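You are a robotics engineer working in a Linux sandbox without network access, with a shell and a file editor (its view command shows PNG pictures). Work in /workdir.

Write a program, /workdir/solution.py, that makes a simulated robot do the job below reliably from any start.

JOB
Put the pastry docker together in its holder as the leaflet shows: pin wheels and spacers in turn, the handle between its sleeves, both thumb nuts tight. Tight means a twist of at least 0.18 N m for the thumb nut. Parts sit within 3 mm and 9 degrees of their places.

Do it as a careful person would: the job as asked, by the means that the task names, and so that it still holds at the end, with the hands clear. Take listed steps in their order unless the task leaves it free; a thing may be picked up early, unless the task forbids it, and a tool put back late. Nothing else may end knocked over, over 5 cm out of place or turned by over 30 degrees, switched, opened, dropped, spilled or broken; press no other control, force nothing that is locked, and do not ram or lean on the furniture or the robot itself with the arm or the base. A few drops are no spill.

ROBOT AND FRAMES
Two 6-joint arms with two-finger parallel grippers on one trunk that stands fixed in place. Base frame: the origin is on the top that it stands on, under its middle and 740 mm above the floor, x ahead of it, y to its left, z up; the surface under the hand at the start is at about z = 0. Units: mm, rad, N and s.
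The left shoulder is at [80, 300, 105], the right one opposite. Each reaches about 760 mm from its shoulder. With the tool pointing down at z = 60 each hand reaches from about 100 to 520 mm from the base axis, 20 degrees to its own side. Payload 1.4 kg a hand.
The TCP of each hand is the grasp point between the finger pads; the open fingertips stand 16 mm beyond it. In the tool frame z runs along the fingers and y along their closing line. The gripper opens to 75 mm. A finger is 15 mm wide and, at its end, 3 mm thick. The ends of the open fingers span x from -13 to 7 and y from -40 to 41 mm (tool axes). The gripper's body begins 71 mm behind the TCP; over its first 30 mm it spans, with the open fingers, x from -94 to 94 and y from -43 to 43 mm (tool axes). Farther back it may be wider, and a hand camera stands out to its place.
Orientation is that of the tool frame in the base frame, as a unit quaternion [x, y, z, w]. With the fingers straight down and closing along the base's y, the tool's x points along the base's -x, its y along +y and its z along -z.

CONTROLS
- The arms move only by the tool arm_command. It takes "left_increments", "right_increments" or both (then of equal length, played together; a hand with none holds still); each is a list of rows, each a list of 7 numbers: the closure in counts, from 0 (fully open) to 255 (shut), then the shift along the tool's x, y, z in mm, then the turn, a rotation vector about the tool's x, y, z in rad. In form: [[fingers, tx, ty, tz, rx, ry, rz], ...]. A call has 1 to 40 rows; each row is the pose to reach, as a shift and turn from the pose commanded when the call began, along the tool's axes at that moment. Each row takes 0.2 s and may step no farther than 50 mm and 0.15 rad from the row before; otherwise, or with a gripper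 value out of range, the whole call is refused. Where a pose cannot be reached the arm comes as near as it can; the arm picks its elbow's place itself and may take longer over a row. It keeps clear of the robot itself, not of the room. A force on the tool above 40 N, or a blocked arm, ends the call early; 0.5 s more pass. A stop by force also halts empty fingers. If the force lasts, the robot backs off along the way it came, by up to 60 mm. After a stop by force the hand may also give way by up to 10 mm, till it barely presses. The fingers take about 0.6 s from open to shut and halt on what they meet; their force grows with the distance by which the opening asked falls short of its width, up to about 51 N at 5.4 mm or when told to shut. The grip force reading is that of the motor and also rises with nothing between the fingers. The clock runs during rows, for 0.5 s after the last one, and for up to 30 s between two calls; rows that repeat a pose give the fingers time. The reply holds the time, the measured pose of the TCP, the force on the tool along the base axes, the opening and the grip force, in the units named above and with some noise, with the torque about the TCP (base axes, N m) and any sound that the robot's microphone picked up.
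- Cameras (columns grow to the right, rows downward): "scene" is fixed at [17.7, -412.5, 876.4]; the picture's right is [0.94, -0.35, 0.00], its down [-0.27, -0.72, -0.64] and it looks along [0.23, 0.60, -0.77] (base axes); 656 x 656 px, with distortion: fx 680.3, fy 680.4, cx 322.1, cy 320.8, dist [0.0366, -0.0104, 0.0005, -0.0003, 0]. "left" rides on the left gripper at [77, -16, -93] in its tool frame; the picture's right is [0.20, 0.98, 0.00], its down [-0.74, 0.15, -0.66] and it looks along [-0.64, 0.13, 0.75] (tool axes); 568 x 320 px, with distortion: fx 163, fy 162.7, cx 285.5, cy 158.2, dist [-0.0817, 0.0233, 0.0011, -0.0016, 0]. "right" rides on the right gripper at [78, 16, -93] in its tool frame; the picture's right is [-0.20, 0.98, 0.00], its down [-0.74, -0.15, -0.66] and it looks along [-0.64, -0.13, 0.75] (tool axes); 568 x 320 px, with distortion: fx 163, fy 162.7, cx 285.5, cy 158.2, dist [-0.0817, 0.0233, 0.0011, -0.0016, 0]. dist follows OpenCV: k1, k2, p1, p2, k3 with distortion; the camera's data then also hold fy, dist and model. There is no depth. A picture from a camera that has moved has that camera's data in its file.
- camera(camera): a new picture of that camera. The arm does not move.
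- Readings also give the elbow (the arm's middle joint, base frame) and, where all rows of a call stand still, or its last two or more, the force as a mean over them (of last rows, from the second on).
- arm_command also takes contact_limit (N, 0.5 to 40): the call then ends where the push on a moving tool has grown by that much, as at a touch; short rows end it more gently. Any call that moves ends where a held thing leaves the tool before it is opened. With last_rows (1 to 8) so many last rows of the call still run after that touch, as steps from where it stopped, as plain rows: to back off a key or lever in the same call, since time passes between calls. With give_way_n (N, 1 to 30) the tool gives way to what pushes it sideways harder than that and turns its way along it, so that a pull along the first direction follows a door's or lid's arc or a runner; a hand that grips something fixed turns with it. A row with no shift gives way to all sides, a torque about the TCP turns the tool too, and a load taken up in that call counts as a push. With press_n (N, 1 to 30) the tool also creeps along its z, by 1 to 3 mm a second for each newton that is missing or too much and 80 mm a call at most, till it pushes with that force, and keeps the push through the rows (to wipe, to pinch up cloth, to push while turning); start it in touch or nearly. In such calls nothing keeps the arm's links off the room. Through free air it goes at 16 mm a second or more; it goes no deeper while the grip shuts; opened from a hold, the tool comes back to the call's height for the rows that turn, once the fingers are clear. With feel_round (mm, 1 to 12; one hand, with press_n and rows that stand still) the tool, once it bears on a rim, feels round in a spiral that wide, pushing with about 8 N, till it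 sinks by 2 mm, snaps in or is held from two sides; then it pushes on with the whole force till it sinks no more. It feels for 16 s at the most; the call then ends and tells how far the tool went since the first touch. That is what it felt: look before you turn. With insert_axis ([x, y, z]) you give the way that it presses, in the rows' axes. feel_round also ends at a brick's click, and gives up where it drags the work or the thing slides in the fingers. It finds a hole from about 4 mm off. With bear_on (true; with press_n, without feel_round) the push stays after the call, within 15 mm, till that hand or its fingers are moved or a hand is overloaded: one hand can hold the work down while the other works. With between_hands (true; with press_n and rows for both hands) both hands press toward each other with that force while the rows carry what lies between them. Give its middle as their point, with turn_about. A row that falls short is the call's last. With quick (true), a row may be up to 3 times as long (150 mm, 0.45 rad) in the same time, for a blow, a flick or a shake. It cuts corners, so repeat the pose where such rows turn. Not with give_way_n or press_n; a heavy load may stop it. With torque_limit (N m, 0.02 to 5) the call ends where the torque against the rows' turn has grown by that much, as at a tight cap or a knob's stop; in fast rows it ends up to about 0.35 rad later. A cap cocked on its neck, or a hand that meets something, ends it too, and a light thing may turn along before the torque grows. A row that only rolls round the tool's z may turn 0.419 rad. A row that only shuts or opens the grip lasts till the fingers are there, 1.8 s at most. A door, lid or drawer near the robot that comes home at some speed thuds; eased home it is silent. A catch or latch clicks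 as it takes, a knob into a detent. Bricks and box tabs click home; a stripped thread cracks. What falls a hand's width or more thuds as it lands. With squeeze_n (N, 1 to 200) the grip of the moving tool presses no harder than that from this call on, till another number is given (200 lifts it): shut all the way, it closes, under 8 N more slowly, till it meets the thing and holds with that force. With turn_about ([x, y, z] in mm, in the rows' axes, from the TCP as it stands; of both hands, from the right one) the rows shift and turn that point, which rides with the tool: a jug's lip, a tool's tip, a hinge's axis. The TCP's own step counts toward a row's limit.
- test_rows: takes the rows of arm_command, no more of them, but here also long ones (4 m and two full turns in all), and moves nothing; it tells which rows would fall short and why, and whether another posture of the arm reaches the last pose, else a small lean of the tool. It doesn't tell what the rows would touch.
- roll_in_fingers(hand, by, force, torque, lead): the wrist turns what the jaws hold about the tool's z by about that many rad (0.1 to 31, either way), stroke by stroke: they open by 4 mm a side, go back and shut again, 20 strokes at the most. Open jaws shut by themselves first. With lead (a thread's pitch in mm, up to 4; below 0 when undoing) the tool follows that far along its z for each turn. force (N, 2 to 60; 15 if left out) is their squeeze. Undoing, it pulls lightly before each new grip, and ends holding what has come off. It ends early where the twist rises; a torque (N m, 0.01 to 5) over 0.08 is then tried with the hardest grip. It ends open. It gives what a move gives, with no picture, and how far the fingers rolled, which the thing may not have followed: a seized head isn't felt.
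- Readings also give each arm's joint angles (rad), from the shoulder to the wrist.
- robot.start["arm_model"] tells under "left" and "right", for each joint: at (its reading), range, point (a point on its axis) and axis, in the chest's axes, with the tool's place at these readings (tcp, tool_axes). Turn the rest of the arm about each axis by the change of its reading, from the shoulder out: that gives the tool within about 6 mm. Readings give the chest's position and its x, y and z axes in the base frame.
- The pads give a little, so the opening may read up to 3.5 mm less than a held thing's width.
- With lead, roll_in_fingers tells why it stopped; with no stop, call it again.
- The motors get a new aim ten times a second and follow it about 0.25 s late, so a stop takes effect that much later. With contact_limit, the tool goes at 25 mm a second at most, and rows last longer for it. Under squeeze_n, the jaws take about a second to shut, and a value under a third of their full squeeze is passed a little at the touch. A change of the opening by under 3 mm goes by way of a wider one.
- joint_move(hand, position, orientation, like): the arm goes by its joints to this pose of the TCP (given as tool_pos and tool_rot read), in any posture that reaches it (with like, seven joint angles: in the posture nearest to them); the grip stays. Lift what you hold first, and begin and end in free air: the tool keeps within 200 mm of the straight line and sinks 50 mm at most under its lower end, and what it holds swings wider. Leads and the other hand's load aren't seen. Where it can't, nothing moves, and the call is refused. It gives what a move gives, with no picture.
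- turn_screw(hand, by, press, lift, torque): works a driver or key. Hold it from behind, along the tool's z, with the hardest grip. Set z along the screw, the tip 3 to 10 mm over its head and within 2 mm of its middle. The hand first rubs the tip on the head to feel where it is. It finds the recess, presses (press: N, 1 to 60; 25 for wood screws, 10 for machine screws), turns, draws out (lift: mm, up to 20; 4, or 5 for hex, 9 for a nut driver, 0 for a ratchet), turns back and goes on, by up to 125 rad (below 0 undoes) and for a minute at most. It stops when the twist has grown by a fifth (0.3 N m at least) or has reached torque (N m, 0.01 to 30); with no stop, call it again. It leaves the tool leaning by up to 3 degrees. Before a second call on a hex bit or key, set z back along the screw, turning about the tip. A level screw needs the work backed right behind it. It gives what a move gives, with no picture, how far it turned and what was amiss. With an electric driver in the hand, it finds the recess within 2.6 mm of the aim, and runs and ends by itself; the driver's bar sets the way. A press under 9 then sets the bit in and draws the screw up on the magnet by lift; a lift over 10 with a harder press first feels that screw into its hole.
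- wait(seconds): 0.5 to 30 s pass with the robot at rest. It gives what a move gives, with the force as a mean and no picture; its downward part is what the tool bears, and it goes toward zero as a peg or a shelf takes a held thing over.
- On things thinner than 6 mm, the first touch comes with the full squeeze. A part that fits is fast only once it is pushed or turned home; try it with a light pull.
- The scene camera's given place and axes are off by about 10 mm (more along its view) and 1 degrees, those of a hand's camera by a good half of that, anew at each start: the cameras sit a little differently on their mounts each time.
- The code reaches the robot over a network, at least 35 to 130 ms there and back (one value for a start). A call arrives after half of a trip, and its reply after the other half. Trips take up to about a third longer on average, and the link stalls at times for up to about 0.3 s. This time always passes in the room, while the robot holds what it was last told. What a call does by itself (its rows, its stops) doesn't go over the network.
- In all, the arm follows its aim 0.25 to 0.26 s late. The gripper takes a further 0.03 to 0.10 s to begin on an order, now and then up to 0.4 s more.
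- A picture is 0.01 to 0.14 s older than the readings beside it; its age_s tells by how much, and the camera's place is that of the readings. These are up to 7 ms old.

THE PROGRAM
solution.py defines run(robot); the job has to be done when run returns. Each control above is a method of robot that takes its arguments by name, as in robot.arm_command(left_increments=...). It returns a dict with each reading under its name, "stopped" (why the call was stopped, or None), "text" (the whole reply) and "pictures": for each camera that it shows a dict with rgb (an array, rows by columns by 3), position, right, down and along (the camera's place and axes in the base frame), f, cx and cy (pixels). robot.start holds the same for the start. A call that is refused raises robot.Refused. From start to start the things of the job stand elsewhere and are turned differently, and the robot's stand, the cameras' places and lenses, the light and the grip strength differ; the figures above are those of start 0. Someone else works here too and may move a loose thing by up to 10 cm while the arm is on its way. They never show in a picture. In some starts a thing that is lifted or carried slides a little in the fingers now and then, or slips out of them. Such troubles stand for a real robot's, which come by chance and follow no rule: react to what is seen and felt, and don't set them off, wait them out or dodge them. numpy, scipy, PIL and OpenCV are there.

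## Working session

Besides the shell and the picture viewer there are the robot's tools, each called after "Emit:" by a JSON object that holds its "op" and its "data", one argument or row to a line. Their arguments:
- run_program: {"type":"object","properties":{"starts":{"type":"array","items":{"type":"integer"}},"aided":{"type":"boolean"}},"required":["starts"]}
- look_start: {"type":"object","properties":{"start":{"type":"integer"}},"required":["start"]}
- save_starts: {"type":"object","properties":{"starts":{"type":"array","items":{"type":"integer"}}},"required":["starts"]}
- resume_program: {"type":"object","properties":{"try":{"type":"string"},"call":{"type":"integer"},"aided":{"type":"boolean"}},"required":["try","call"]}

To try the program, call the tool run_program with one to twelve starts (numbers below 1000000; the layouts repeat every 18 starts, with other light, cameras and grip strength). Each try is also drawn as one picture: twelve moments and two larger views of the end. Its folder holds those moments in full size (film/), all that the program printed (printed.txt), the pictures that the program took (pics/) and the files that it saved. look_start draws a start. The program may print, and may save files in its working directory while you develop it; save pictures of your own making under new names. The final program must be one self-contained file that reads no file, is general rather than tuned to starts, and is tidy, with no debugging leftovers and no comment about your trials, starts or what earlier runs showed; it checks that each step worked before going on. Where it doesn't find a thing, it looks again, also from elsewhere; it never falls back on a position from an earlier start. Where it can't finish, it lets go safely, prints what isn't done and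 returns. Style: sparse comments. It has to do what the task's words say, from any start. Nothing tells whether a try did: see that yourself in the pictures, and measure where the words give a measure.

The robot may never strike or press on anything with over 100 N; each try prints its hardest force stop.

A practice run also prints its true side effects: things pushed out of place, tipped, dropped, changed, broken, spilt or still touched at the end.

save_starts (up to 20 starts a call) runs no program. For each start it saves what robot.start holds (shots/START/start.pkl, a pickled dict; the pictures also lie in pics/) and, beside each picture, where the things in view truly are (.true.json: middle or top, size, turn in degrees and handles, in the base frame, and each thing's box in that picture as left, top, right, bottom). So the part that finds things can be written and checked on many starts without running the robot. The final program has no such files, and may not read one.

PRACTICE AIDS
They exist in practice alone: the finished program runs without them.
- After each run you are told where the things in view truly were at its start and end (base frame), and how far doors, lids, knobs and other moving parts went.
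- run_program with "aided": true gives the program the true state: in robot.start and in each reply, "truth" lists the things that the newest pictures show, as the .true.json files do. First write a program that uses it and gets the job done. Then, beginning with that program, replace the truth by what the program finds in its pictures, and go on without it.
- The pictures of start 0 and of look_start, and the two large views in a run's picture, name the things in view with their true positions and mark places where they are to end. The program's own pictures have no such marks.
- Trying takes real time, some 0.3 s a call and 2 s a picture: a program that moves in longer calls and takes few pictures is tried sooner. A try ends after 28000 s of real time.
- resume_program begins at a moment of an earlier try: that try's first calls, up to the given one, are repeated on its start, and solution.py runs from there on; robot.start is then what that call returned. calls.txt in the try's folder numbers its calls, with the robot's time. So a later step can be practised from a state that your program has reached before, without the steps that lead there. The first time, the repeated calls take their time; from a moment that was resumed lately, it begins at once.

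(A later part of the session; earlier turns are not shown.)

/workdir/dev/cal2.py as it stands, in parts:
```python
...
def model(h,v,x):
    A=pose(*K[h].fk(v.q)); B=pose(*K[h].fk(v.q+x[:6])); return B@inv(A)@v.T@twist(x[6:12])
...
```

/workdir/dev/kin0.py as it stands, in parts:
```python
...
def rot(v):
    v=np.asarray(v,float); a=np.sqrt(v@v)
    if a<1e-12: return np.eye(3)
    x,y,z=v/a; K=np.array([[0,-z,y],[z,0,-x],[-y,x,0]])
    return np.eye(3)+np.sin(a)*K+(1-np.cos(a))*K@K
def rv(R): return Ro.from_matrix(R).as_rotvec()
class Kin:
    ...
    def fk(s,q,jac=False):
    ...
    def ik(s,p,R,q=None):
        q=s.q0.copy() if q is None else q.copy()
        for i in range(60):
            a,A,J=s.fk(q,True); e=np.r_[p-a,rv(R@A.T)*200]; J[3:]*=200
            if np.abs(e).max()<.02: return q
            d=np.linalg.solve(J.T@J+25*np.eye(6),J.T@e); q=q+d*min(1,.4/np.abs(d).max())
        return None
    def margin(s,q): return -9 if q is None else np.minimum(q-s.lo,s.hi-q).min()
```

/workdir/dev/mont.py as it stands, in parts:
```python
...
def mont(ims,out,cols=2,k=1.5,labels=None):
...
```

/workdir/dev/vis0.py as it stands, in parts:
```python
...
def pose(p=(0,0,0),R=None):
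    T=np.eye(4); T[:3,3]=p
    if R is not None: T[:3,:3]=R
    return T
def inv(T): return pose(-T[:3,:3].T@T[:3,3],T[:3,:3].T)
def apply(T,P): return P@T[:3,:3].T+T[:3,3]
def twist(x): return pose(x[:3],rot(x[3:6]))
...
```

View /workdir/v/a.png

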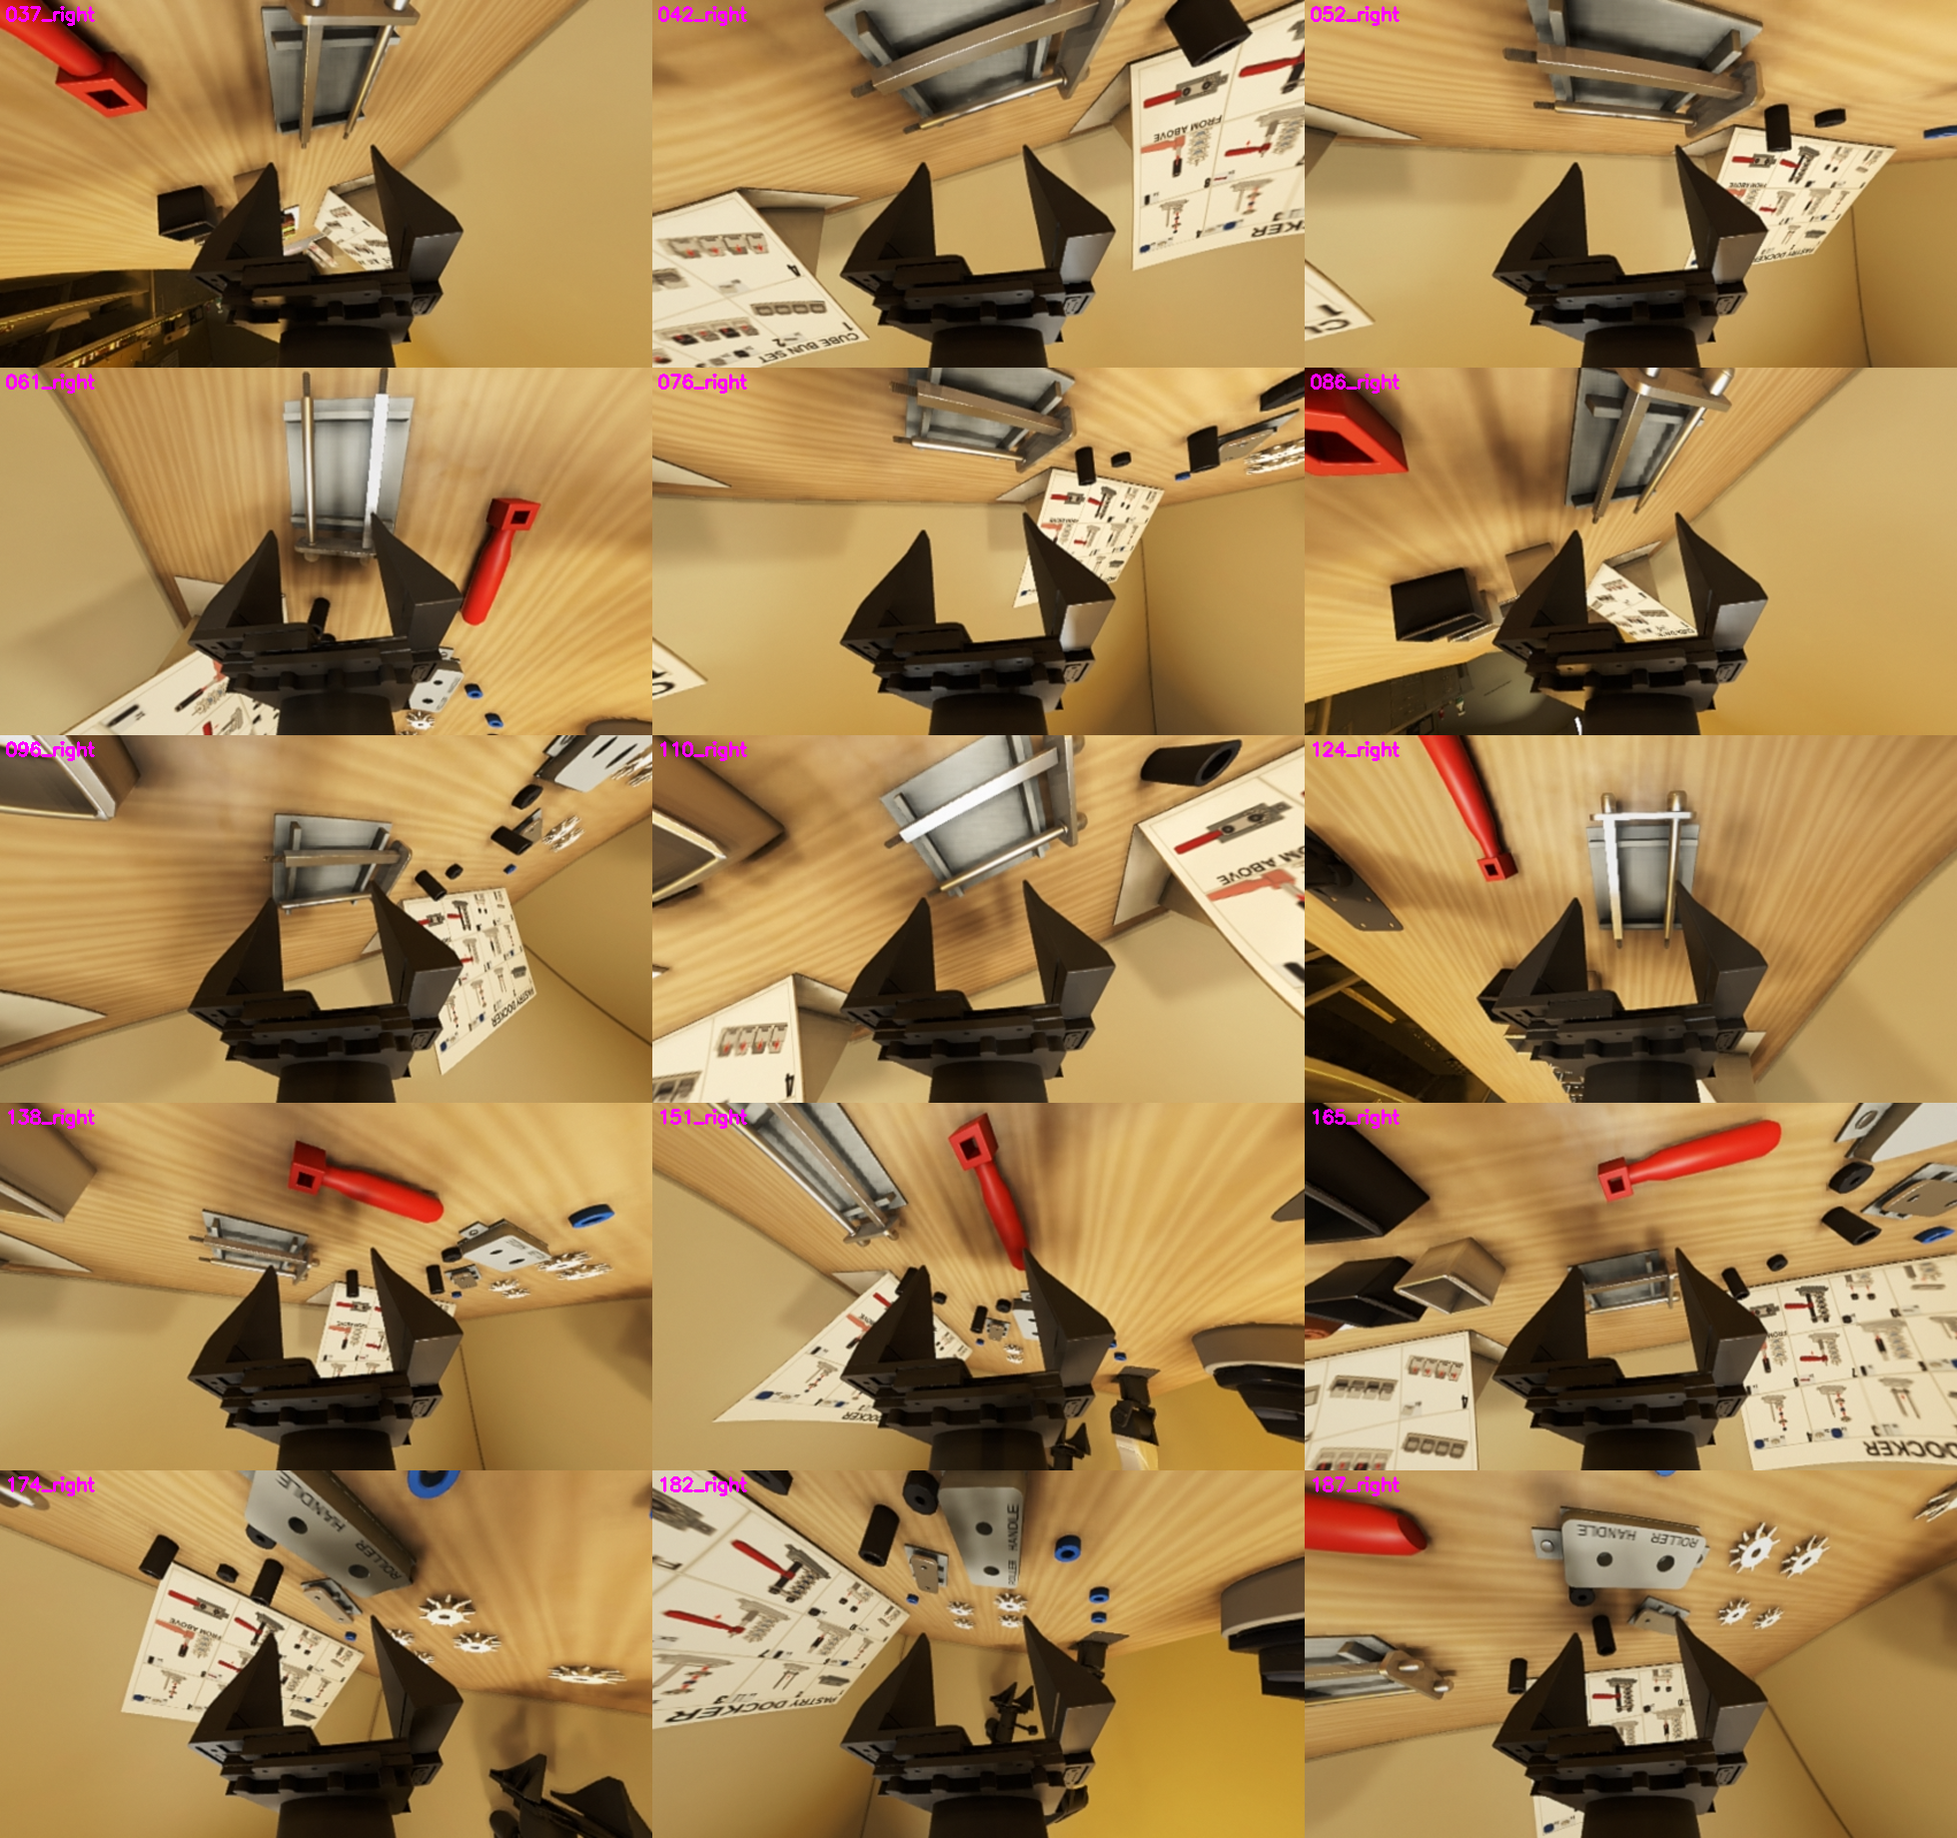

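```bash
cd /workdir/dev; python3 - <<'E'
from ba import *
V,P,OBJ=pickle.load(open('ba1.pkl','rb'))
print({k:round(float(v),2) for k,v in P.items()})
for n,T,T0 in OBJ: print(n,T[:3,3],T0[:3,3],np.degrees(rv(T[:3,:3])))
print(pickle.load(open('cal12.pkl','rb')))
L=pickle.load(open('/workdir/runs/004_start12/log.pkl','rb'))
for n,k,r in L[:5]:
    print(n,list(r.keys())); print(r.get('truth')[:2] if r.get('truth') else None)
print(L[0][2]['arm_model']['left'])
print(L[1][2]['text'])
E
cat ../runs/004_start12/calls.txt | head -5; ls ../runs/004_start12 ../runs/004_start12/film
```

```text
{'s_D': 21.5, 's_d': 11.47, 'l_D': 22.41, 'l_d': 15.94, 'n_D': 25.39, 'n_d': 7.25, 'w_D': 33.96, 'w_d': 11.03, 'w_z': 3.56, 'w_p0': 4.21, 'w_p1': 2.67, 'w_R': 26.23, 'p_r': 8.59, 'p_d': 6.55, 'p_s': 56.08, 'h_L': 119.88, 'h_W': 56.13, 'h_r': 8.27, 'h_H': 21.75, 'h_t': 0.47, 'h_d1': 16.86, 'h_d2': 12.78, 'h_s': 55.98, 'h_o': -0.05, 'h_oy': 0.04, 'h_tL': 159.83, 'h_tW': 20.12, 'f_s': 54.25, 'f_d': 8.61, 'f_a': 9.58, 'f_l': 127.25, 'f_sd': 5.39, 'f_top': 142.5, 'f_d1': 13.47, 'f_d2': 10.9, 'f_fl': 10.67, 'f_k': 0.68, 'f_bot': 14.88, 'g_a': 22.42, 'g_b': 22.55, 'g_h': 24.16, 'g_d': 11.32, 'g_z': 12.43, 'g_x1': 26.0, 'g_x2': 40.49, 'g_x3': 88.73, 'g_x4': 122.36, 'g_x5': 130.31, 'g_d0': 15.47, 'g_d1': 15.61, 'g_d2': 22.88, 'g_d3': 24.78, 'g_d4': 24.64, 'g_d5': 17.61}
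docker frame [ 436.96 -265.11   23.87] [ 437. -264.   24.] [   0.31  126.84 -126.89]
pin wheel [263.29 104.92   0.  ] [263. 105.   0.] [ -0.     0.   104.59]
spacer ring [152.1   51.91  -0.  ] [152.  52.   0.] [ 0.    0.   24.88]
pin wheel [263.2  195.13   0.  ] [263. 195.   0.] [ -0.     0.   112.71]
spacer ring [211.56 -23.14  -0.  ] [212. -23.   0.] [  0.   -0.  -66.6]
pin wheel [183.   323.01   0.  ] [183. 323.   0.] [ -0.     0.   122.48]
spacer ring [122.04 121.87  -0.  ] [122. 122.   0.] [ 0.    0.   62.19]
pin wheel [377.87 257.19  -0.  ] [378. 257.   0.] [-0.    0.   81.84]
spacer ring [452.04 134.13  -0.  ] [452. 134.   0.] [ -0.    0.  162.5]
pin wheel [360.95 157.06   0.  ] [361. 157.   0.] [   0.     -0.   -179.69]
long sleeve [378.76 -50.19  -0.  ] [379. -50.   0.] [-0.   -0.   77.55]
long sleeve [ 460.   -166.17    0.  ] [ 460. -166.    0.] [ 0.   -0.   14.55]
docker handle [ 285.98 -310.2     0.  ] [ 286.14 -309.78    0.  ] [ 0.   -0.   94.82]
cheek plate [372.1   31.99  13.  ] [372.  32.  13.] [  -0.     -0.   -110.52]
thumb nut [450.03 -93.88  -0.  ] [450. -94.   0.] [-0.    0.   73.24]
thumb nut [328.19 -74.8   -0.  ] [328. -75.   0.] [  0.     0.   128.09]
holder [280.93 -30.     0.  ] [277. -29.   0.] [ -0.    -0.   -89.94]
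{'left': (array([[  0.19,  -0.74,  -0.65,  78.12],
       [  0.98,   0.14,   0.13,  -9.74],
       [ -0.01,  -0.66,   0.75, -97.3 ],
       [  0.  ,   0.  ,   0.  ,   1.  ]]), array([ 0.  ,  0.01, -0.01,  0.04,  0.03, -0.04, -0.  , -0.01,  5.01, -2.39, -4.8 ])), 'right': (array([[  -0.18,   -0.74,   -0.64,   78.68],
       [   0.98,   -0.14,   -0.12,   19.57],
       [  -0.  ,   -0.65,    0.76, -106.81],
       [   0.  ,    0.  ,    0.  ,    1.  ]]), array([-0.  ,  0.02,  0.  , -0.02, -0.  , -0.06,  0.  , -0.02, -2.63,  1.89, -1.9 ]))}
start ['stopped', 'text', 'time', 'left_tool_pos', 'left_tool_rot', 'left_contact_force', 'left_wrist_torque', 'left_grip_width', 'left_finger_force', 'left_joint angles', 'left_elbow', 'right_tool_pos', 'right_tool_rot', 'right_contact_force', 'right_wrist_torque', 'right_grip_width', 'right_finger_force', 'right_joint angles', 'right_elbow', 'chest position', 'chest axes', 'truth', 'pictures', 'arm_model']
[{'name': 'docker frame', 'centre': [437.0, -329.0, 24.0], 'size': [86.0, 30.0, 158.0], 'yaw': -180.0, 'tilt': 90, 'foot_top_z': [9.0, 39.0]}, {'name': 'pin wheel', 'centre': [263.0, 105.0, 7.0], 'size': [54.0, 54.0, 14.0], 'yaw': 105.0, 'tilt': 0, 'foot_top_z': [0.0, 14.0]}]
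arm_command ['stopped', 'text', 'time', 'left_tool_pos', 'left_tool_rot', 'left_contact_force', 'left_wrist_torque', 'left_grip_width', 'left_finger_force', 'left_joint angles', 'left_elbow', 'right_tool_pos', 'right_tool_rot', 'right_contact_force', 'right_wrist_torque', 'right_grip_width', 'right_finger_force', 'right_joint angles', 'right_elbow', "right joints allow a turn about the tool's z of", 'chest position', 'chest axes', 'truth', 'pictures']
[{'name': 'docker frame', 'centre': [437.0, -329.0, 24.0], 'size': [86.0, 30.0, 158.0], 'yaw': -180.0, 'tilt': 90, 'foot_top_z': [9.0, 39.0]}, {'name': 'pin wheel', 'centre': [263.0, 105.0, 7.0], 'size': [54.0, 54.0, 14.0], 'yaw': 105.0, 'tilt': 0, 'foot_top_z': [0.0, 14.0]}]
camera ['stopped', 'text', 'taken', 'truth', 'pictures']
[{'name': 'docker frame', 'centre': [437.0, -329.0, 24.0], 'size': [86.0, 30.0, 158.0], 'yaw': -180.0, 'tilt': 90, 'foot_top_z': [9.0, 39.0]}, {'name': 'pin wheel', 'centre': [263.0, 105.0, 7.0], 'size': [54.0, 54.0, 14.0], 'yaw': 105.0, 'tilt': 0, 'foot_top_z': [0.0, 14.0]}]
arm_command ['stopped', 'text', 'time', 'left_tool_pos', 'left_tool_rot', 'left_contact_force', 'left_wrist_torque', 'left_grip_width', 'left_finger_force', 'left_joint angles', 'left_elbow', 'right_tool_pos', 'right_tool_rot', 'right_contact_force', 'right_wrist_torque', 'right_grip_width', 'right_finger_force', 'right_joint angles', 'right_elbow', "left joints allow a turn about the tool's z of", 'chest position', 'chest axes', 'truth', 'pictures']
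[{'name': 'docker frame', 'centre': [437.0, -329.0, 24.0], 'size': [86.0, 30.0, 158.0], 'yaw': -180.0, 'tilt': 90, 'foot_top_z': [9.0, 39.0]}, {'name': 'pin wheel', 'centre': [263.0, 105.0, 7.0], 'size': [54.0, 54.0, 14.0], 'yaw': 105.0, 'tilt': 0, 'foot_top_z': [0.0, 14.0]}]
camera ['stopped', 'text', 'taken', 'truth', 'pictures']
[{'name': 'docker frame', 'centre': [437.0, -329.0, 24.0], 'size': [86.0, 30.0, 158.0], 'yaw': -180.0, 'tilt': 90, 'foot_top_z': [9.0, 39.0]}, {'name': 'pin wheel', 'centre': [263.0, 105.0, 7.0], 'size': [54.0, 54.0, 14.0], 'yaw': 105.0, 'tilt': 0, 'foot_top_z': [0.0, 14.0]}]
{'at': [0.00471, 0.42883, 0.0, 1.31912, 1.38684, 1.56923, 0.00681], 'range': [[-2.58309, 3.01942], [-1.53589, 2.05949], [0.0, 0.0], [0.03491, 3.05433], [-1.53589, 1.53589], [0.03491, 3.10669], [-2.05949, 2.05949]], 'point': [[60.0, 300.0, -40.9], [80.0, 299.9, 0.0], [80.0, 299.9, 0.0], [189.8, 299.4, 240.1], [441.5, 298.2, 256.0], [481.5, 298.0, 182.3], [442.2, 298.1, 146.7]], 'axis': [[0.0, 0.0, -1.0], [0.0048, 1.0, 0.0], [0.0, 0.0, 0.0], [0.0048, 1.0, 0.0], [0.0048, 1.0, 0.0], [1.0, -0.0048, 0.0068], [-0.0068, 0.0015, 1.0]], 'slides': [False, False, False, False, False, False, False], 'tcp': [399.1, 297.8, 15.4], 'tool_axes': [[-1.0, -0.0021, -0.0068], [-0.0021, 1.0, -0.0015], [0.0068, -0.0015, -1.0]]}
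time: 2.5
left_tool_pos: [399.2, 297.7, 120.3]
left_tool_rot: [-0.001, 1.0, -0.001, 0.004]
left_contact_force: [0.8, 0.0, -0.2]
left_wrist_torque: [0.02, 0.01, 0.03]
left_grip_width: 74.9
left_finger_force: 0.0
left_joint angles: [0.005, 0.429, 0.0, 1.319, 1.388, 1.569, 0.007]
left_elbow: [189.3, 300.5, 345.3]
right_tool_pos: [198.9, -479.0, 139.9]
right_tool_rot: [0.442, 0.897, -0.002, 0.001]
right_contact_force: [-1.3, 1.3, -0.7]
right_wrist_torque: [0.01, -0.03, 0.04]
right_grip_width: 75.0
right_finger_force: 0.1
right_joint angles: [-0.909, -0.009, 0.0, 1.775, 1.372, 1.574, 0.005]
right_elbow: [70.4, -314.9, 368.9]
right joints allow a turn about the tool's z of: [2.094, -2.094]
chest position: [0.1, 0.2, 105.3]
chest axes: [[1.0, 0.0, 0.0], [0.0, 1.0, 0.0], [0.0, 0.0, 1.0]]
1 2.5 s arm_command
2 2.6 s camera
3 4.7 s arm_command
4 4.8 s camera
5 7.3 s arm_command
../runs/004_start12:
calls.txt
film
film.png
log.pkl
pics
printed.txt
solution.py

../runs/004_start12/film:
00_0s.png
01_21s.png
02_42s.png
03_65s.png
04_82s.png
05_107s.png
06_128s.png
07_161s.png
08_187s.png
09_234s.png
10_276s.png
11_332s.png
```

```bash
cd /workdir/dev; cat > arm1.py <<'E'
import os
os.environ['OMP_NUM_THREADS']='1'; os.environ['OPENBLAS_NUM_THREADS']='1'
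import numpy as np, pickle, time, sys, json
sys.path.insert(0,'/workdir/dev')
from kin0 import *
from vis0 import pose,inv,apply,twist,yawed
np.set_printoptions(precision=1,suppress=True,linewidth=200)
DOWN=np.diag([-1.,1,-1])
def Rz(a): return rot([0,0,np.radians(a)])
def Ry(a): return rot([0,np.radians(a),0])
def Rx(a): return rot([np.radians(a),0,0])
def aim(az,tilt): return Rz(az)@Ry(-tilt)@DOWN
def up(T,d): return pose(d if np.ndim(d) else [0,0,d])@T
class Arm:
    def __init__(s,bot,h):
        s.b=bot; s.h=h; s.K=Kin(bot.model[h],np.array([0,0,105.])); s.grip=0
        s.mount,c=pickle.load(open('/workdir/dev/cal12.pkl','rb'))[h]; s.dq=c[:6]
        s.B=pose(s.K.pt[0])@twist(np.r_[c[8:11],c[6:8],0])@pose(-s.K.pt[0])
        if bot.last[h+'_grip_width']<70: s.grip=255
    def rd(s,k): return np.array(s.b.last[s.h+'_'+k])
    @property
    def q(s): return s.rd('joint angles')[[0,1,3,4,5,6]]
    def read(s): return pose(s.rd('tool_pos'),Ro.from_quat(s.rd('tool_rot')).as_matrix())
    def qq(s):
        T=s.read(); q=s.K.ik(T[:3,3],T[:3,:3],s.q); return s.q if q is None else q
    def true(s,q=None): return s.B@pose(*s.K.fk((s.qq() if q is None else q)+s.dq))
    def solve(s,T,q=None):
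        T=inv(s.B)@T; q=s.K.ik(T[:3,3],T[:3,:3],(s.q if q is None else q)+s.dq)
        return None if q is None else q-s.dq
    def az(s,p): return np.degrees(np.arctan2(p[1]-s.K.pt[0][1],p[0]-s.K.pt[0][0]))
    def play(s,Ts,hold=0,**k):
        A=inv(s.read()); rows=[[s.grip,*map(float,(A@T)[:3,3]),*map(float,rv((A@T)[:3,:3]))] for T in Ts]
        return s.b.call('arm_command',**{s.h+'_increments':rows+rows[-1:]*hold},**k)
    def go(s,T,grip=None,step=35,hold=1,joint=False,gain=1,say=True,**k):
        if grip is not None: s.grip=grip
        q0=s.qq(); T0=s.true(q0); q1=s.solve(T)
        if s.K.margin(q1)<.005: q1=s.solve(T,s.K.q0)
        if s.K.margin(q1)<.005: raise Exception(f'UNREACHABLE {T[:3,3]} {q1}')
        d=(T[:3,3]-T0[:3,3])*gain; w=rv(T0[:3,:3].T@T[:3,:3])*gain
        n=max(1,int(np.ceil(max(np.linalg.norm(d)/step,np.linalg.norm(w)/.12)))); Q=[q0]
        for i in range(n):
            Q.append(s.solve(pose(T0[:3,3]+d*(i+1)/n,T0[:3,:3]@rot(w*(i+1)/n)),Q[-1]))
            if s.K.margin(Q[-1])<.003: joint=True; break
        if joint: n=min(39,int(n*1.4)+1); Q=[q0+(q1-q0)*i/n for i in range(n+1)]
        r=s.play([pose(*s.K.fk(q)) for q in Q[1:]],hold,**k)
        if say: s.say(T)
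        return r
    def settle(s,T,tol=.5,n=4):
        for i in range(n):
            if np.abs(s.true()[:3,3]-T[:3,3]).max()<tol: break
            s.go(T,hold=0,gain=.7,say=False)
        s.say(T)
    def rel(s,ds,grip=None,hold=0,**k):
        if grip is not None: s.grip=grip
        R=s.true()[:3,:3]; rows=[[s.grip,*map(float,R.T@np.array(d[:3],float)),*map(float,R.T@np.array(d[3:6] if len(d)>3 else [0,0,0.]))] for d in ds]
        r=s.b.call('arm_command',**{s.h+'_increments':rows+rows[-1:]*hold},**k); s.say(); return r
    def hand(s,g,**k): return s.rel([[0,0,0]],grip=g,**k)
    def say(s,T=None):
        r=s.b.last; A=s.true()
        ex=[l for l in r['text'].split('\n') if not l.startswith(('time:','left_','right_','chest ')) and 'joints allow' not in l] or ''
        print(f"#{len(s.b.log)-1} t{r['time']:.0f}",s.h[0],A[:3,3],'' if T is None else f'e{A[:3,3]-T[:3,3]}','F',s.rd('contact_force'),'w',s.rd('grip_width'),s.rd('finger_force'),ex)
class Bot:
    def __init__(s,robot):
        s.r=robot; s.last=robot.start; s.log=[('start',{},robot.start)]
        s.model=pickle.load(open('/workdir/shots/12/start.pkl','rb'))['arm_model']
        s.L=Arm(s,'left'); s.R=Arm(s,'right')
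    def call(s,name,**k):
        r=getattr(s.r,name)(**k); s.log.append((name,k,r))
        if 'left_tool_pos' in r: s.last=r
        return r
    def cam(s,c): return s.call('camera',camera=c)['pictures'][c]
    def things(s,name,near=None,rad=60):
        return [t for t in s.log[-1][2]['truth'] if t['name']==name and (near is None or np.hypot(*(np.array(t['centre'][:2])-near[:2]))<rad)]
    def tell(s,name,near=None):
        for t in s.things(name,near): print('   ',name,t['centre'],t['yaw'],t['tilt'])
    def save(s): pickle.dump(s.log,open('log.pkl','wb'))
def main(f):
    def run(robot):
        b=Bot(robot)
        try: f(b)
        finally: b.save()
    return run
E
cat > e1.py <<'E'
import sys; sys.path.insert(0,'/workdir/dev')
from arm1 import *
@main
def run(b):
    L,R=b.L,b.R
    L.go(pose([300,420,120],aim(L.az([300,420]),15)))
    P=np.array([300,440,0.])
    for t in (0,15,30,45):
        T=pose(P+[0,0,35],aim(L.az(P),t)); L.go(T,grip=120)
        L.go(up(T,-35),step=2,contact_limit=8); A=L.true(); print('tilt',t,A[2],'cmd')
        L.rel([[0,0,30]])
    L.go(up(T,100))
    b.cam('scene')
    F=pose([437,-264,24],np.array([[-1.,0,0],[0,0,-1],[0,-1,0]]).T)
    G=pose([28,0,45],np.eye(3)); t=40
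    Tg=pose(apply(F,np.array([28,0,42.])),aim(90,t))@pose([-2,0,-4])
    R.go(up(Tg,80),grip=100); R.go(up(Tg,40)); b.cam('right'); R.go(Tg,step=10,contact_limit=15); R.settle(Tg); b.cam('right'); b.tell('docker frame')
    R.hand(255); b.cam('right'); b.tell('docker frame')
    rel=inv(R.true())@F
    R.go(up(Tg,40),step=10); b.cam('right'); b.tell('docker frame'); b.cam('scene')
    R.go(up(Tg,100))
    H=pose([280.9,-30,22],Rz(-90))
    R.go(up(H,60)@inv(rel)); b.cam('right'); b.tell('docker frame'); b.cam('scene')
    T=up(H,22)@inv(rel); R.go(T); R.settle(T); b.cam('right'); b.tell('docker frame'); b.cam('scene')
E
cp e1.py ../solution.py
```

```text
(no output)
```

Emit:
{"op": "run_program", "data": {
  "starts": [12],
  "aided": true
}}

```text
start 12: the program crashed; ended at 37 s after 25 calls; force stops 0; side effects: dock frame is still touched; picture: runs/007_start12/film.png
truly, at the start (base frame, mm): docker frame middle [437.0, -329.0, 24.0], turned -180.0 degrees; pin wheel middle [263.0, 105.0, 7.0], turned 105.0 degrees; spacer ring middle [152.0, 52.0, 6.0], turned 36.0 degrees; pin wheel middle [263.0, 195.0, 7.0], turned 113.0 degrees; spacer ring middle [212.0, -23.0, 6.0], turned -69.0 degrees; pin wheel middle [183.0, 323.0, 7.0], turned 122.0 degrees; spacer ring middle [122.0, 122.0, 6.0], turned 68.0 degrees; pin wheel middle [378.0, 257.0, 7.0], turned 82.0 degrees; spacer ring middle [452.0, 134.0, 6.0], turned 170.0 degrees; pin wheel middle [361.0, 157.0, 7.0], turned -180.0 degrees; long sleeve middle [379.0, -50.0, 24.0], turned 80.0 degrees; long sleeve middle [460.0, -166.0, 24.0], turned 17.0 degrees; docker handle middle [281.0, -251.0, 12.0], turned 95.0 degrees; cheek plate middle [372.0, 32.0, 16.0], turned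 -110.0 degrees; thumb nut middle [450.0, -94.0, 7.0], turned 72.0 degrees; thumb nut middle [328.0, -75.0, 7.0], turned 128.0 degrees
truly, at the end (base frame, mm): docker frame middle [437.0, -331.0, 62.0], turned -180.0 degrees; pin wheel middle [263.0, 105.0, 7.0], turned 105.0 degrees; spacer ring middle [152.0, 52.0, 6.0], turned 36.0 degrees; pin wheel middle [263.0, 195.0, 7.0], turned 113.0 degrees; spacer ring middle [212.0, -23.0, 6.0], turned -69.0 degrees; pin wheel middle [183.0, 323.0, 7.0], turned 122.0 degrees; spacer ring middle [122.0, 122.0, 6.0], turned 68.0 degrees; pin wheel middle [378.0, 257.0, 7.0], turned 82.0 degrees; spacer ring middle [452.0, 134.0, 6.0], turned 170.0 degrees; pin wheel middle [361.0, 157.0, 7.0], turned -180.0 degrees; long sleeve middle [379.0, -50.0, 24.0], turned 80.0 degrees; long sleeve middle [460.0, -166.0, 24.0], turned 17.0 degrees; docker handle middle [281.0, -251.0, 12.0], turned 95.0 degrees; cheek plate middle [372.0, 32.0, 16.0], turned -110.0 degrees; thumb nut middle [450.0, -94.0, 7.0], turned 72.0 degrees; thumb nut middle [328.0, -75.0, 7.0], turned 128.0 degrees
6 1.  1.8] w 40.1 0.1 ["stopped in row 14 (left hand): the force on the tool changed by as much as was asked; the commanded pose now lies on the row's line, as far along as the tool got"]
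tilt 15 [-0.3 -0.  -1.  15.2] cmd
#7 t13 l [299.8 439.7  46.5]  F [-0.6  0.2 -2.2] w 40.1 0.1 
#8 t15 l [299.  441.9  33.2] e[-1.   1.9 -1.8] F [ 2.6 -0.5 -0.2] w 40.1 0.0 
#9 t18 l [298.8 440.7  15.8] e[-1.2  0.7 15.8] F [0.5 1.1 2.8] w 40.1 0.1 ["stopped in row 11 (left hand): the force on the tool changed by as much as was asked; the commanded pose now lies on the row's line, as far along as the tool got"]
tilt 30 [-0.5  0.  -0.9 15.8] cmd
#10 t18 l [297.6 442.5  44.6]  F [-0.1 -1.2 -2.9] w 40.1 0.0 
#11 t20 l [299.2 439.4  36.4] e[-0.8 -0.6  1.4] F [-1.4 -0.3 -0.3] w 40.1 0.1 
#12 t23 l [300.9 440.   15.7] e[ 0.9 -0.  15.7] F [-2.1 -1.4  0.8] w 40.1 0.0 ["stopped in row 13 (left hand): the force on the tool changed by as much as was asked; the commanded pose now lies on the row's line, as far along as the tool got"]
tilt 45 [-0.7 -0.  -0.7 15.7] cmd
#13 t24 l [298.5 441.6  44.3]  F [ 1.1  0.  -1.7] w 40.1 0.1 
#14 t26 l [301.7 438.9 137.7] e[ 1.7 -1.1  2.7] F [-1.5  0.1 -1.6] w 40.1 0.0 
#16 t29 r [ 407.7 -307.5  108.6] e[-1.3 -0.5  0.3] F [-3.5  1.4 -2.1] w 46.1 0.1 
#17 t31 r [ 409.5 -307.2   68.2] e[ 0.5 -0.2 -0.2] F [-4.8  2.9 -0.5] w 46.1 0.1 
#19 t33 r [ 409.2 -307.1   28.7] e[ 0.2 -0.1  0.4] F [ 0.6 -0.7  1.7] w 46.1 0.0 
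#19 t33 r [ 409.2 -307.1   28.7] e[ 0.2 -0.1  0.4] F [ 0.6 -0.7  1.7] w 46.1 0.0 
    docker frame [437.0, -329.0, 24.0] -180.0 90
#21 t34 r [ 409.  -306.6   27.9]  F [-4.9  1.5  0.4] w 10.1 49.8 
    docker frame [438.0, -329.0, 24.0] -180.0 90
#23 t36 r [ 408.6 -309.    66.1] e[-0.4 -1.9 -2.3] F [ 4.2 -0.7 -3. ] w 10.1 50.1 
    docker frame [437.0, -331.0, 62.0] -180.0 89
Traceback (most recent call last):
  File "/workdir/dev/arm1.py", line 80, in run
    try: f(b)
         ~^^^
  File "solution.py", line 21, in run
    R.go(up(Tg,100))
    ~~~~^^^^^^^^^^^^
  File "/workdir/dev/arm1.py", line 38, in go
    if s.K.margin(q1)<.005: raise Exception(f'UNREACHABLE {T[:3,3]} {q1}')
                            ^^^^^^^^^^^^^^^^^^^^^^^^^^^^^^^^^^^^^^^^^^^^^^
Exception: UNREACHABLE [ 409.  -307.   128.3] [-0.2  0.4  1.4  1.6  0.9 -1.8]
```

```bash
cd /workdir/dev; head -5 ../runs/007_start12/printed.txt; cat > e2.py <<'E'
import sys; sys.path.insert(0,'/workdir/dev')
from arm1 import *
@main
def run(b):
    L,R=b.L,b.R
    F=pose([437.5,-264,24],np.array([[-1.,0,0],[0,0,-1],[0,-1,0]]).T)
    Tg=pose([409,-306.6,27.9],aim(90,40))
    rel=inv(Tg)@F
    R.go(pose([400,-290,140],aim(70,45)))
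    H=pose([280.9,-30,22],Rz(-90))
    R.go(up(H,70)@inv(rel),joint=True); b.cam('right'); b.tell('docker frame'); b.cam('scene')
    T=up(H,22)@inv(rel); R.go(T); R.settle(T); b.cam('right'); b.tell('docker frame'); b.cam('scene')
    L.go(pose([250,150,90],aim(-80,45)),joint=True); b.cam('left')
    R.go(up(T,-25),step=2,contact_limit=10); b.cam('left');b.cam('right'); b.tell('docker frame')
E
cp e2.py ../solution.py
```

```text
#1 t2 l [296.7 421.9 121. ] e[-3.3  1.9  1. ] F [3.3 2.3 1.8] w 74.9 0.1 
#2 t3 l [303.8 436.7  33. ] e[ 3.8 -3.3 -2. ] F [-3.5 -3.2  0.1] w 40.1 0.0 
#3 t7 l [300.9 440.2  14. ] e[ 0.9  0.2 14. ] F [-1.2 -2.4  1.9] w 40.1 0.1 ["stopped in row 14 (left hand): the force on the tool changed by as much as was asked; the commanded pose now lies on the row's line, as far along as the tool got"]
tilt 0 [-0. -0. -1. 14.] cmd
#4 t8 l [298.3 438.   41.6]  F [ 0.  -0.1 -2.8] w 40.1 0.0 
```

Emit:
{"op": "resume_program", "data": {
  "try": "007_start12",
  "call": 23,
  "aided": true
}}

```text
start 12: the program ran to its end; ended at 58 s after 16 calls; force stops 0; side effects: dock frame is still touched; picture: runs/008_start12/film.png
truly, at the start (base frame, mm): docker frame middle [437.0, -329.0, 24.0], turned -180.0 degrees; pin wheel middle [263.0, 105.0, 7.0], turned 105.0 degrees; spacer ring middle [152.0, 52.0, 6.0], turned 36.0 degrees; pin wheel middle [263.0, 195.0, 7.0], turned 113.0 degrees; spacer ring middle [212.0, -23.0, 6.0], turned -69.0 degrees; pin wheel middle [183.0, 323.0, 7.0], turned 122.0 degrees; spacer ring middle [122.0, 122.0, 6.0], turned 68.0 degrees; pin wheel middle [378.0, 257.0, 7.0], turned 82.0 degrees; spacer ring middle [452.0, 134.0, 6.0], turned 170.0 degrees; pin wheel middle [361.0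, 157.0, 7.0], turned -180.0 degrees; long sleeve middle [379.0, -50.0, 24.0], turned 80.0 degrees; long sleeve middle [460.0, -166.0, 24.0], turned 17.0 degrees; docker handle middle [281.0, -251.0, 12.0], turned 95.0 degrees; cheek plate middle [372.0, 32.0, 16.0], turned -110.0 degrees; thumb nut middle [450.0, -94.0, 7.0], turned 72.0 degrees; thumb nut middle [328.0, -75.0, 7.0], turned 128.0 degrees
truly, at the end (base frame, mm): docker frame middle [282.0, -29.0, 96.0], turned -90.0 degrees; pin wheel middle [263.0, 105.0, 7.0], turned 105.0 degrees; spacer ring middle [152.0, 52.0, 6.0], turned 36.0 degrees; pin wheel middle [263.0, 195.0, 7.0], turned 113.0 degrees; spacer ring middle [212.0, -23.0, 6.0], turned -69.0 degrees; pin wheel middle [183.0, 323.0, 7.0], turned 122.0 degrees; spacer ring middle [122.0, 122.0, 6.0], turned 68.0 degrees; pin wheel middle [378.0, 257.0, 7.0], turned 82.0 degrees; spacer ring middle [452.0, 134.0, 6.0], turned 170.0 degrees; pin wheel middle [361.0, 157.0, 7.0], turned -180.0 degrees; long sleeve middle [379.0, -50.0, 24.0], turned 80.0 degrees; long sleeve middle [460.0, -166.0, 24.0], turned 17.0 degrees; docker handle middle [281.0, -251.0, 12.0], turned 95.0 degrees; cheek plate middle [372.0, 32.0, 16.0], turned -110.0 degrees; thumb nut middle [450.0, -94.0, 7.0], turned 72.0 degrees; thumb nut middle [328.0, -75.0, 7.0], turned 128.0 degrees
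#1 t37 r [ 398.5 -292.4  137.6] e[-1.5 -2.4 -2.4] F [-4.9  1.8 -5.8] w 9.9 50.7 
#2 t44 r [276.6 -56.  131.7] e[-0.4  2.5 -2.9] F [-1.1 -0.2 -3.4] w 9.9 49.9 
    docker frame [281.0, -28.0, 155.0] -89.0 2
#5 t46 r [277.5 -59.   85.9] e[ 0.5 -0.5 -0.7] F [ 0.  -0.2 -2.2] w 9.9 49.7 
#9 t49 r [278.  -58.7  86.7] e[ 1.  -0.2  0.1] F [-0.5  2.9 -2.8] w 9.9 49.9 
    docker frame [282.0, -31.0, 110.0] -90.0 1
#12 t55 l [250.6 149.4  88.9] e[ 0.6 -0.6 -1.1] F [ 0.7  0.5 -0.1] w 0.0 38.4 
#14 t57 r [277.3 -57.7  72.5] e[ 0.3  0.8 10.9] F [ 0.2 -0.5 -2.2] w 9.9 50.4 ["stopped in row 10 (right hand): the force on the tool changed by as much as was asked; the commanded pose now lies on the row's line, as far along as the tool got"]
    docker frame [282.0, -29.0, 96.0] -90.0 1
```

```bash
cd /workdir; ls runs/008_start12/pics; python3 dev/mont.py 8 3 1.15 0-100
```

```text
034_right.json
034_right.png
035_scene.json
035_scene.png
041_right.json
041_right.png
042_scene.json
042_scene.png
045_left.json
045_left.png
047_left.json
047_left.png
048_right.json
048_right.png
```

View /workdir/v/a.png

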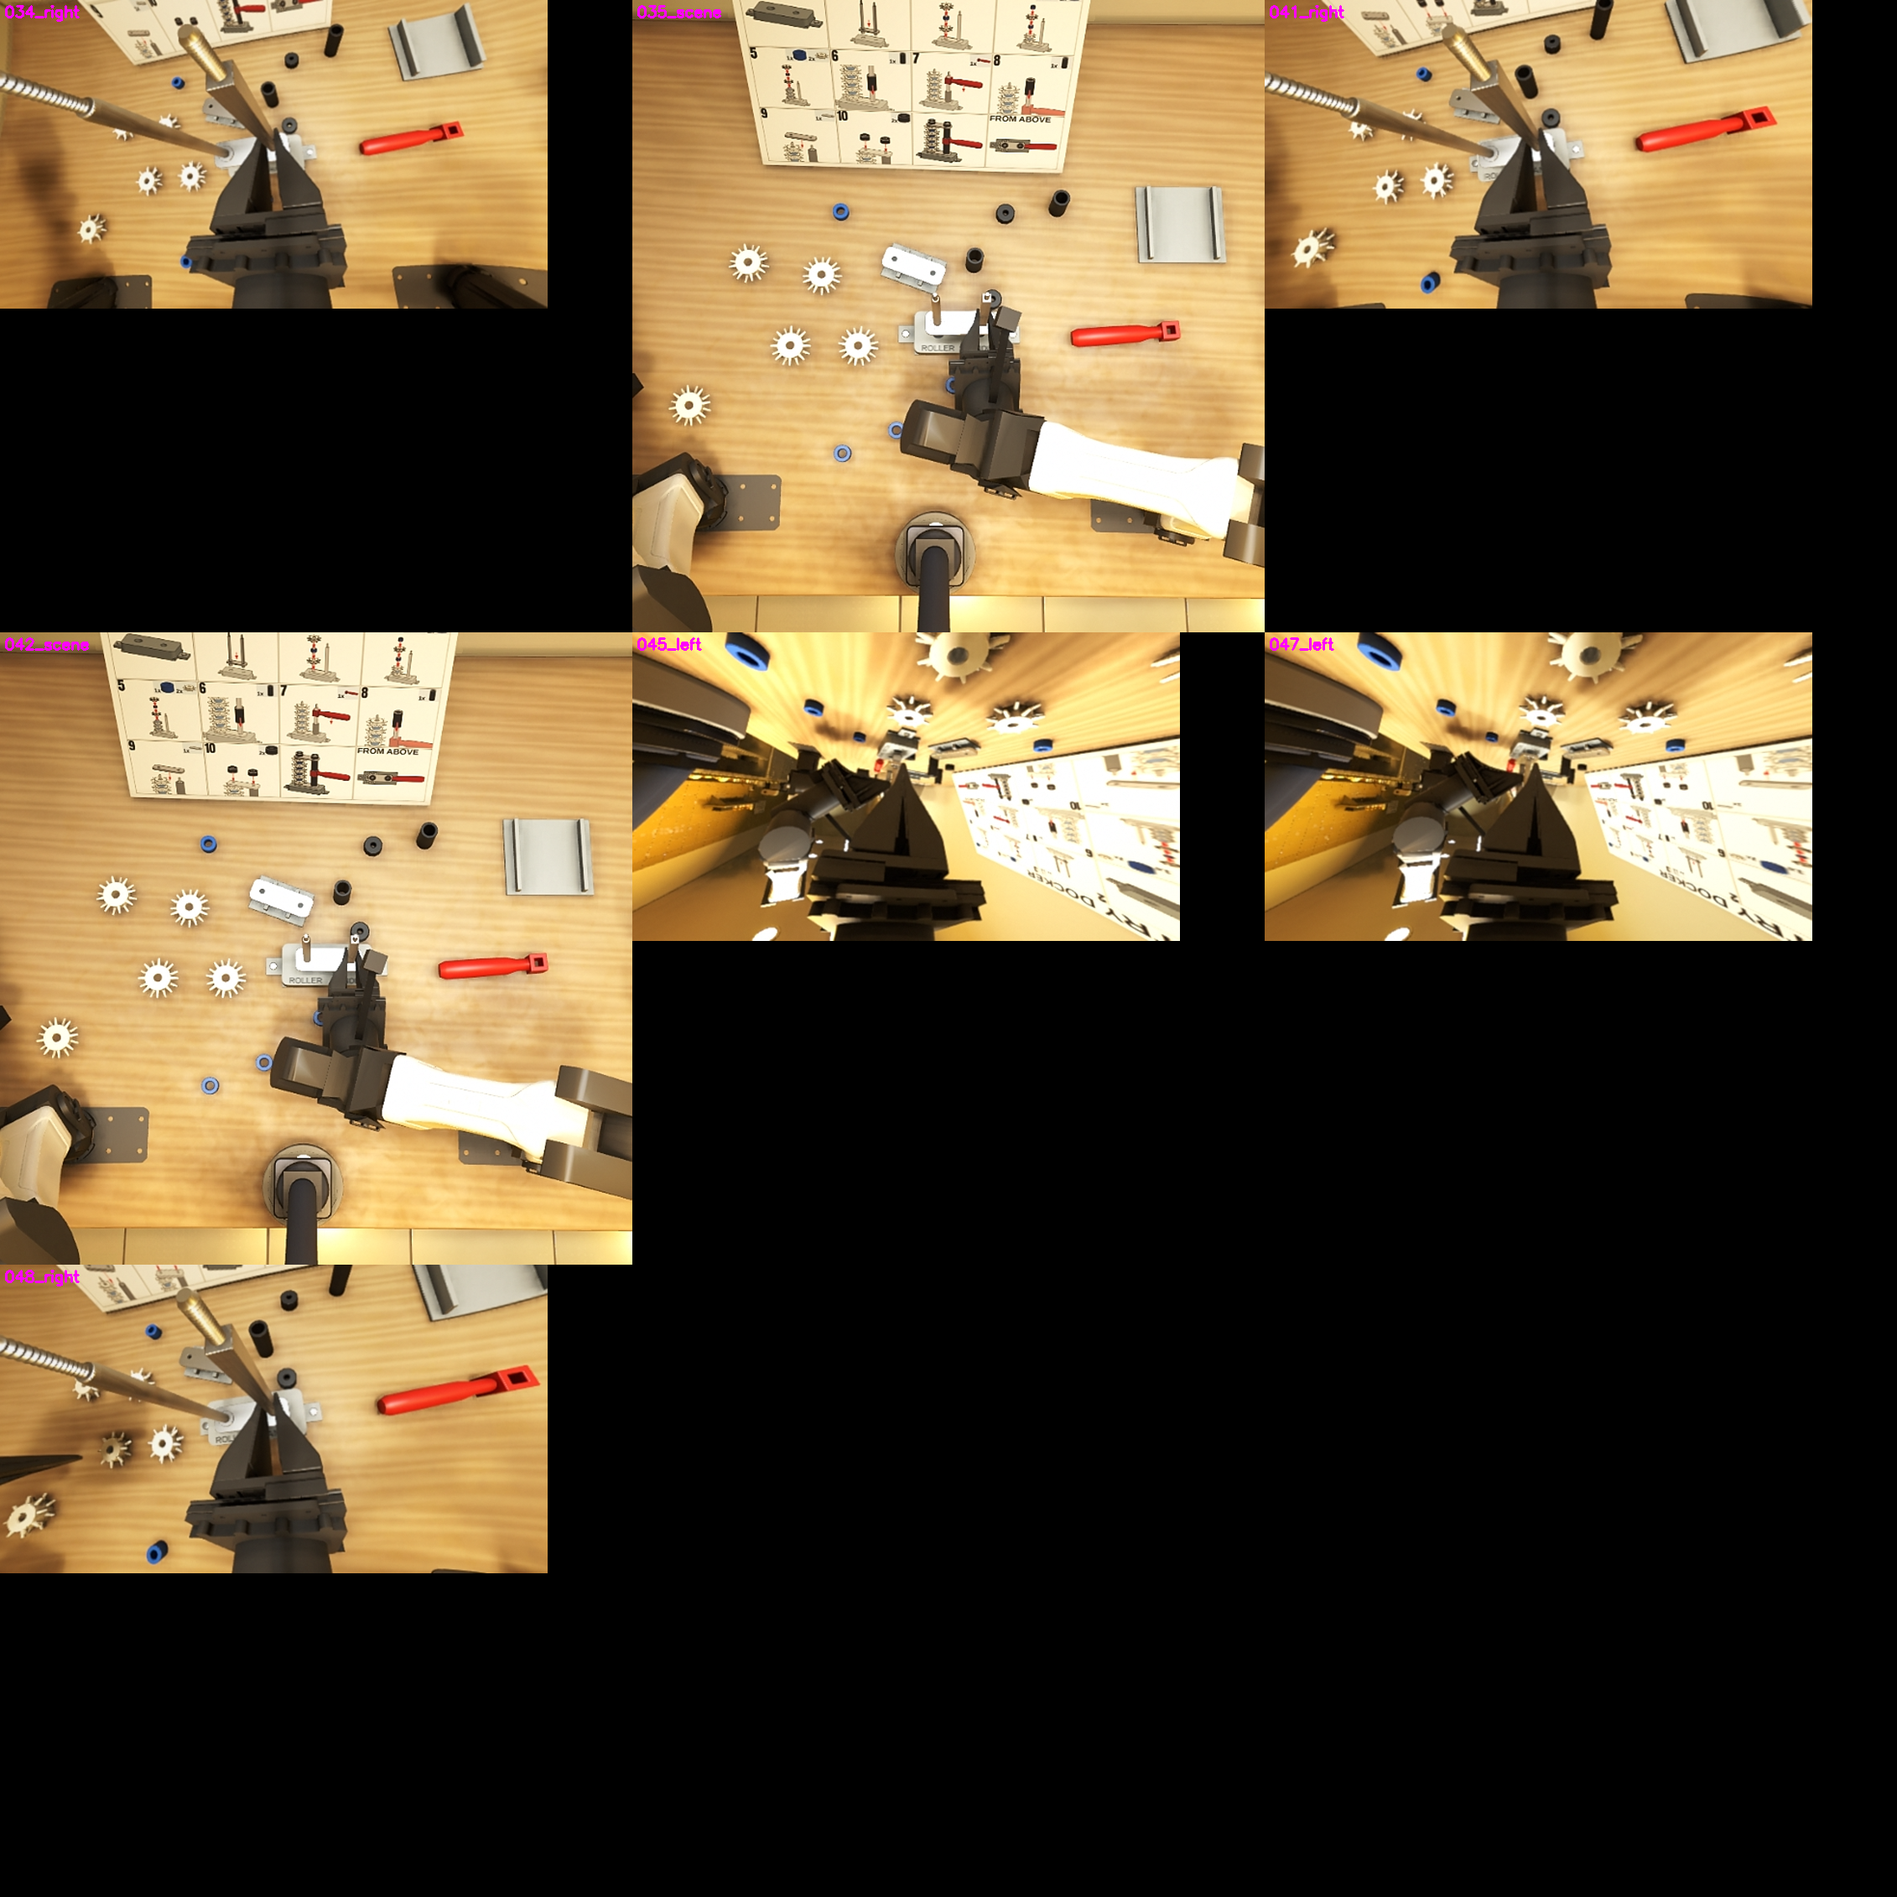

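```bash
cd /workdir; python3 - <<'E'
import cv2,sys
sys.path.insert(0,'dev')
from mont import mont
a=cv2.imread('runs/008_start12/pics/048_right.png')
import glob
print(glob.glob('runs/007_start12/pics/*'))
b=[cv2.imread(f) for f in sorted(glob.glob('runs/007_start12/pics/*right.png'))]
mont([a[0:200,0:340],b[1][0:200,100:440],b[2][0:200,100:440],b[-1][0:200,100:440]],'v/a.png',2,2.8)
E
```

```text
['runs/007_start12/pics/019_scene.json', 'runs/007_start12/pics/000_scene.png', 'runs/007_start12/pics/030_right.json', 'runs/007_start12/pics/031_scene.json', 'runs/007_start12/pics/000_left.json', 'runs/007_start12/pics/000_left.png', 'runs/007_start12/pics/022_right.png', 'runs/007_start12/pics/000_scene.json', 'runs/007_start12/pics/000_right.png', 'runs/007_start12/pics/025_right.json', 'runs/007_start12/pics/030_right.png', 'runs/007_start12/pics/031_scene.png', 'runs/007_start12/pics/027_right.json', 'runs/007_start12/pics/027_right.png', 'runs/007_start12/pics/022_right.json', 'runs/007_start12/pics/025_right.png', 'runs/007_start12/pics/000_right.json', 'runs/007_start12/pics/019_scene.png']
```

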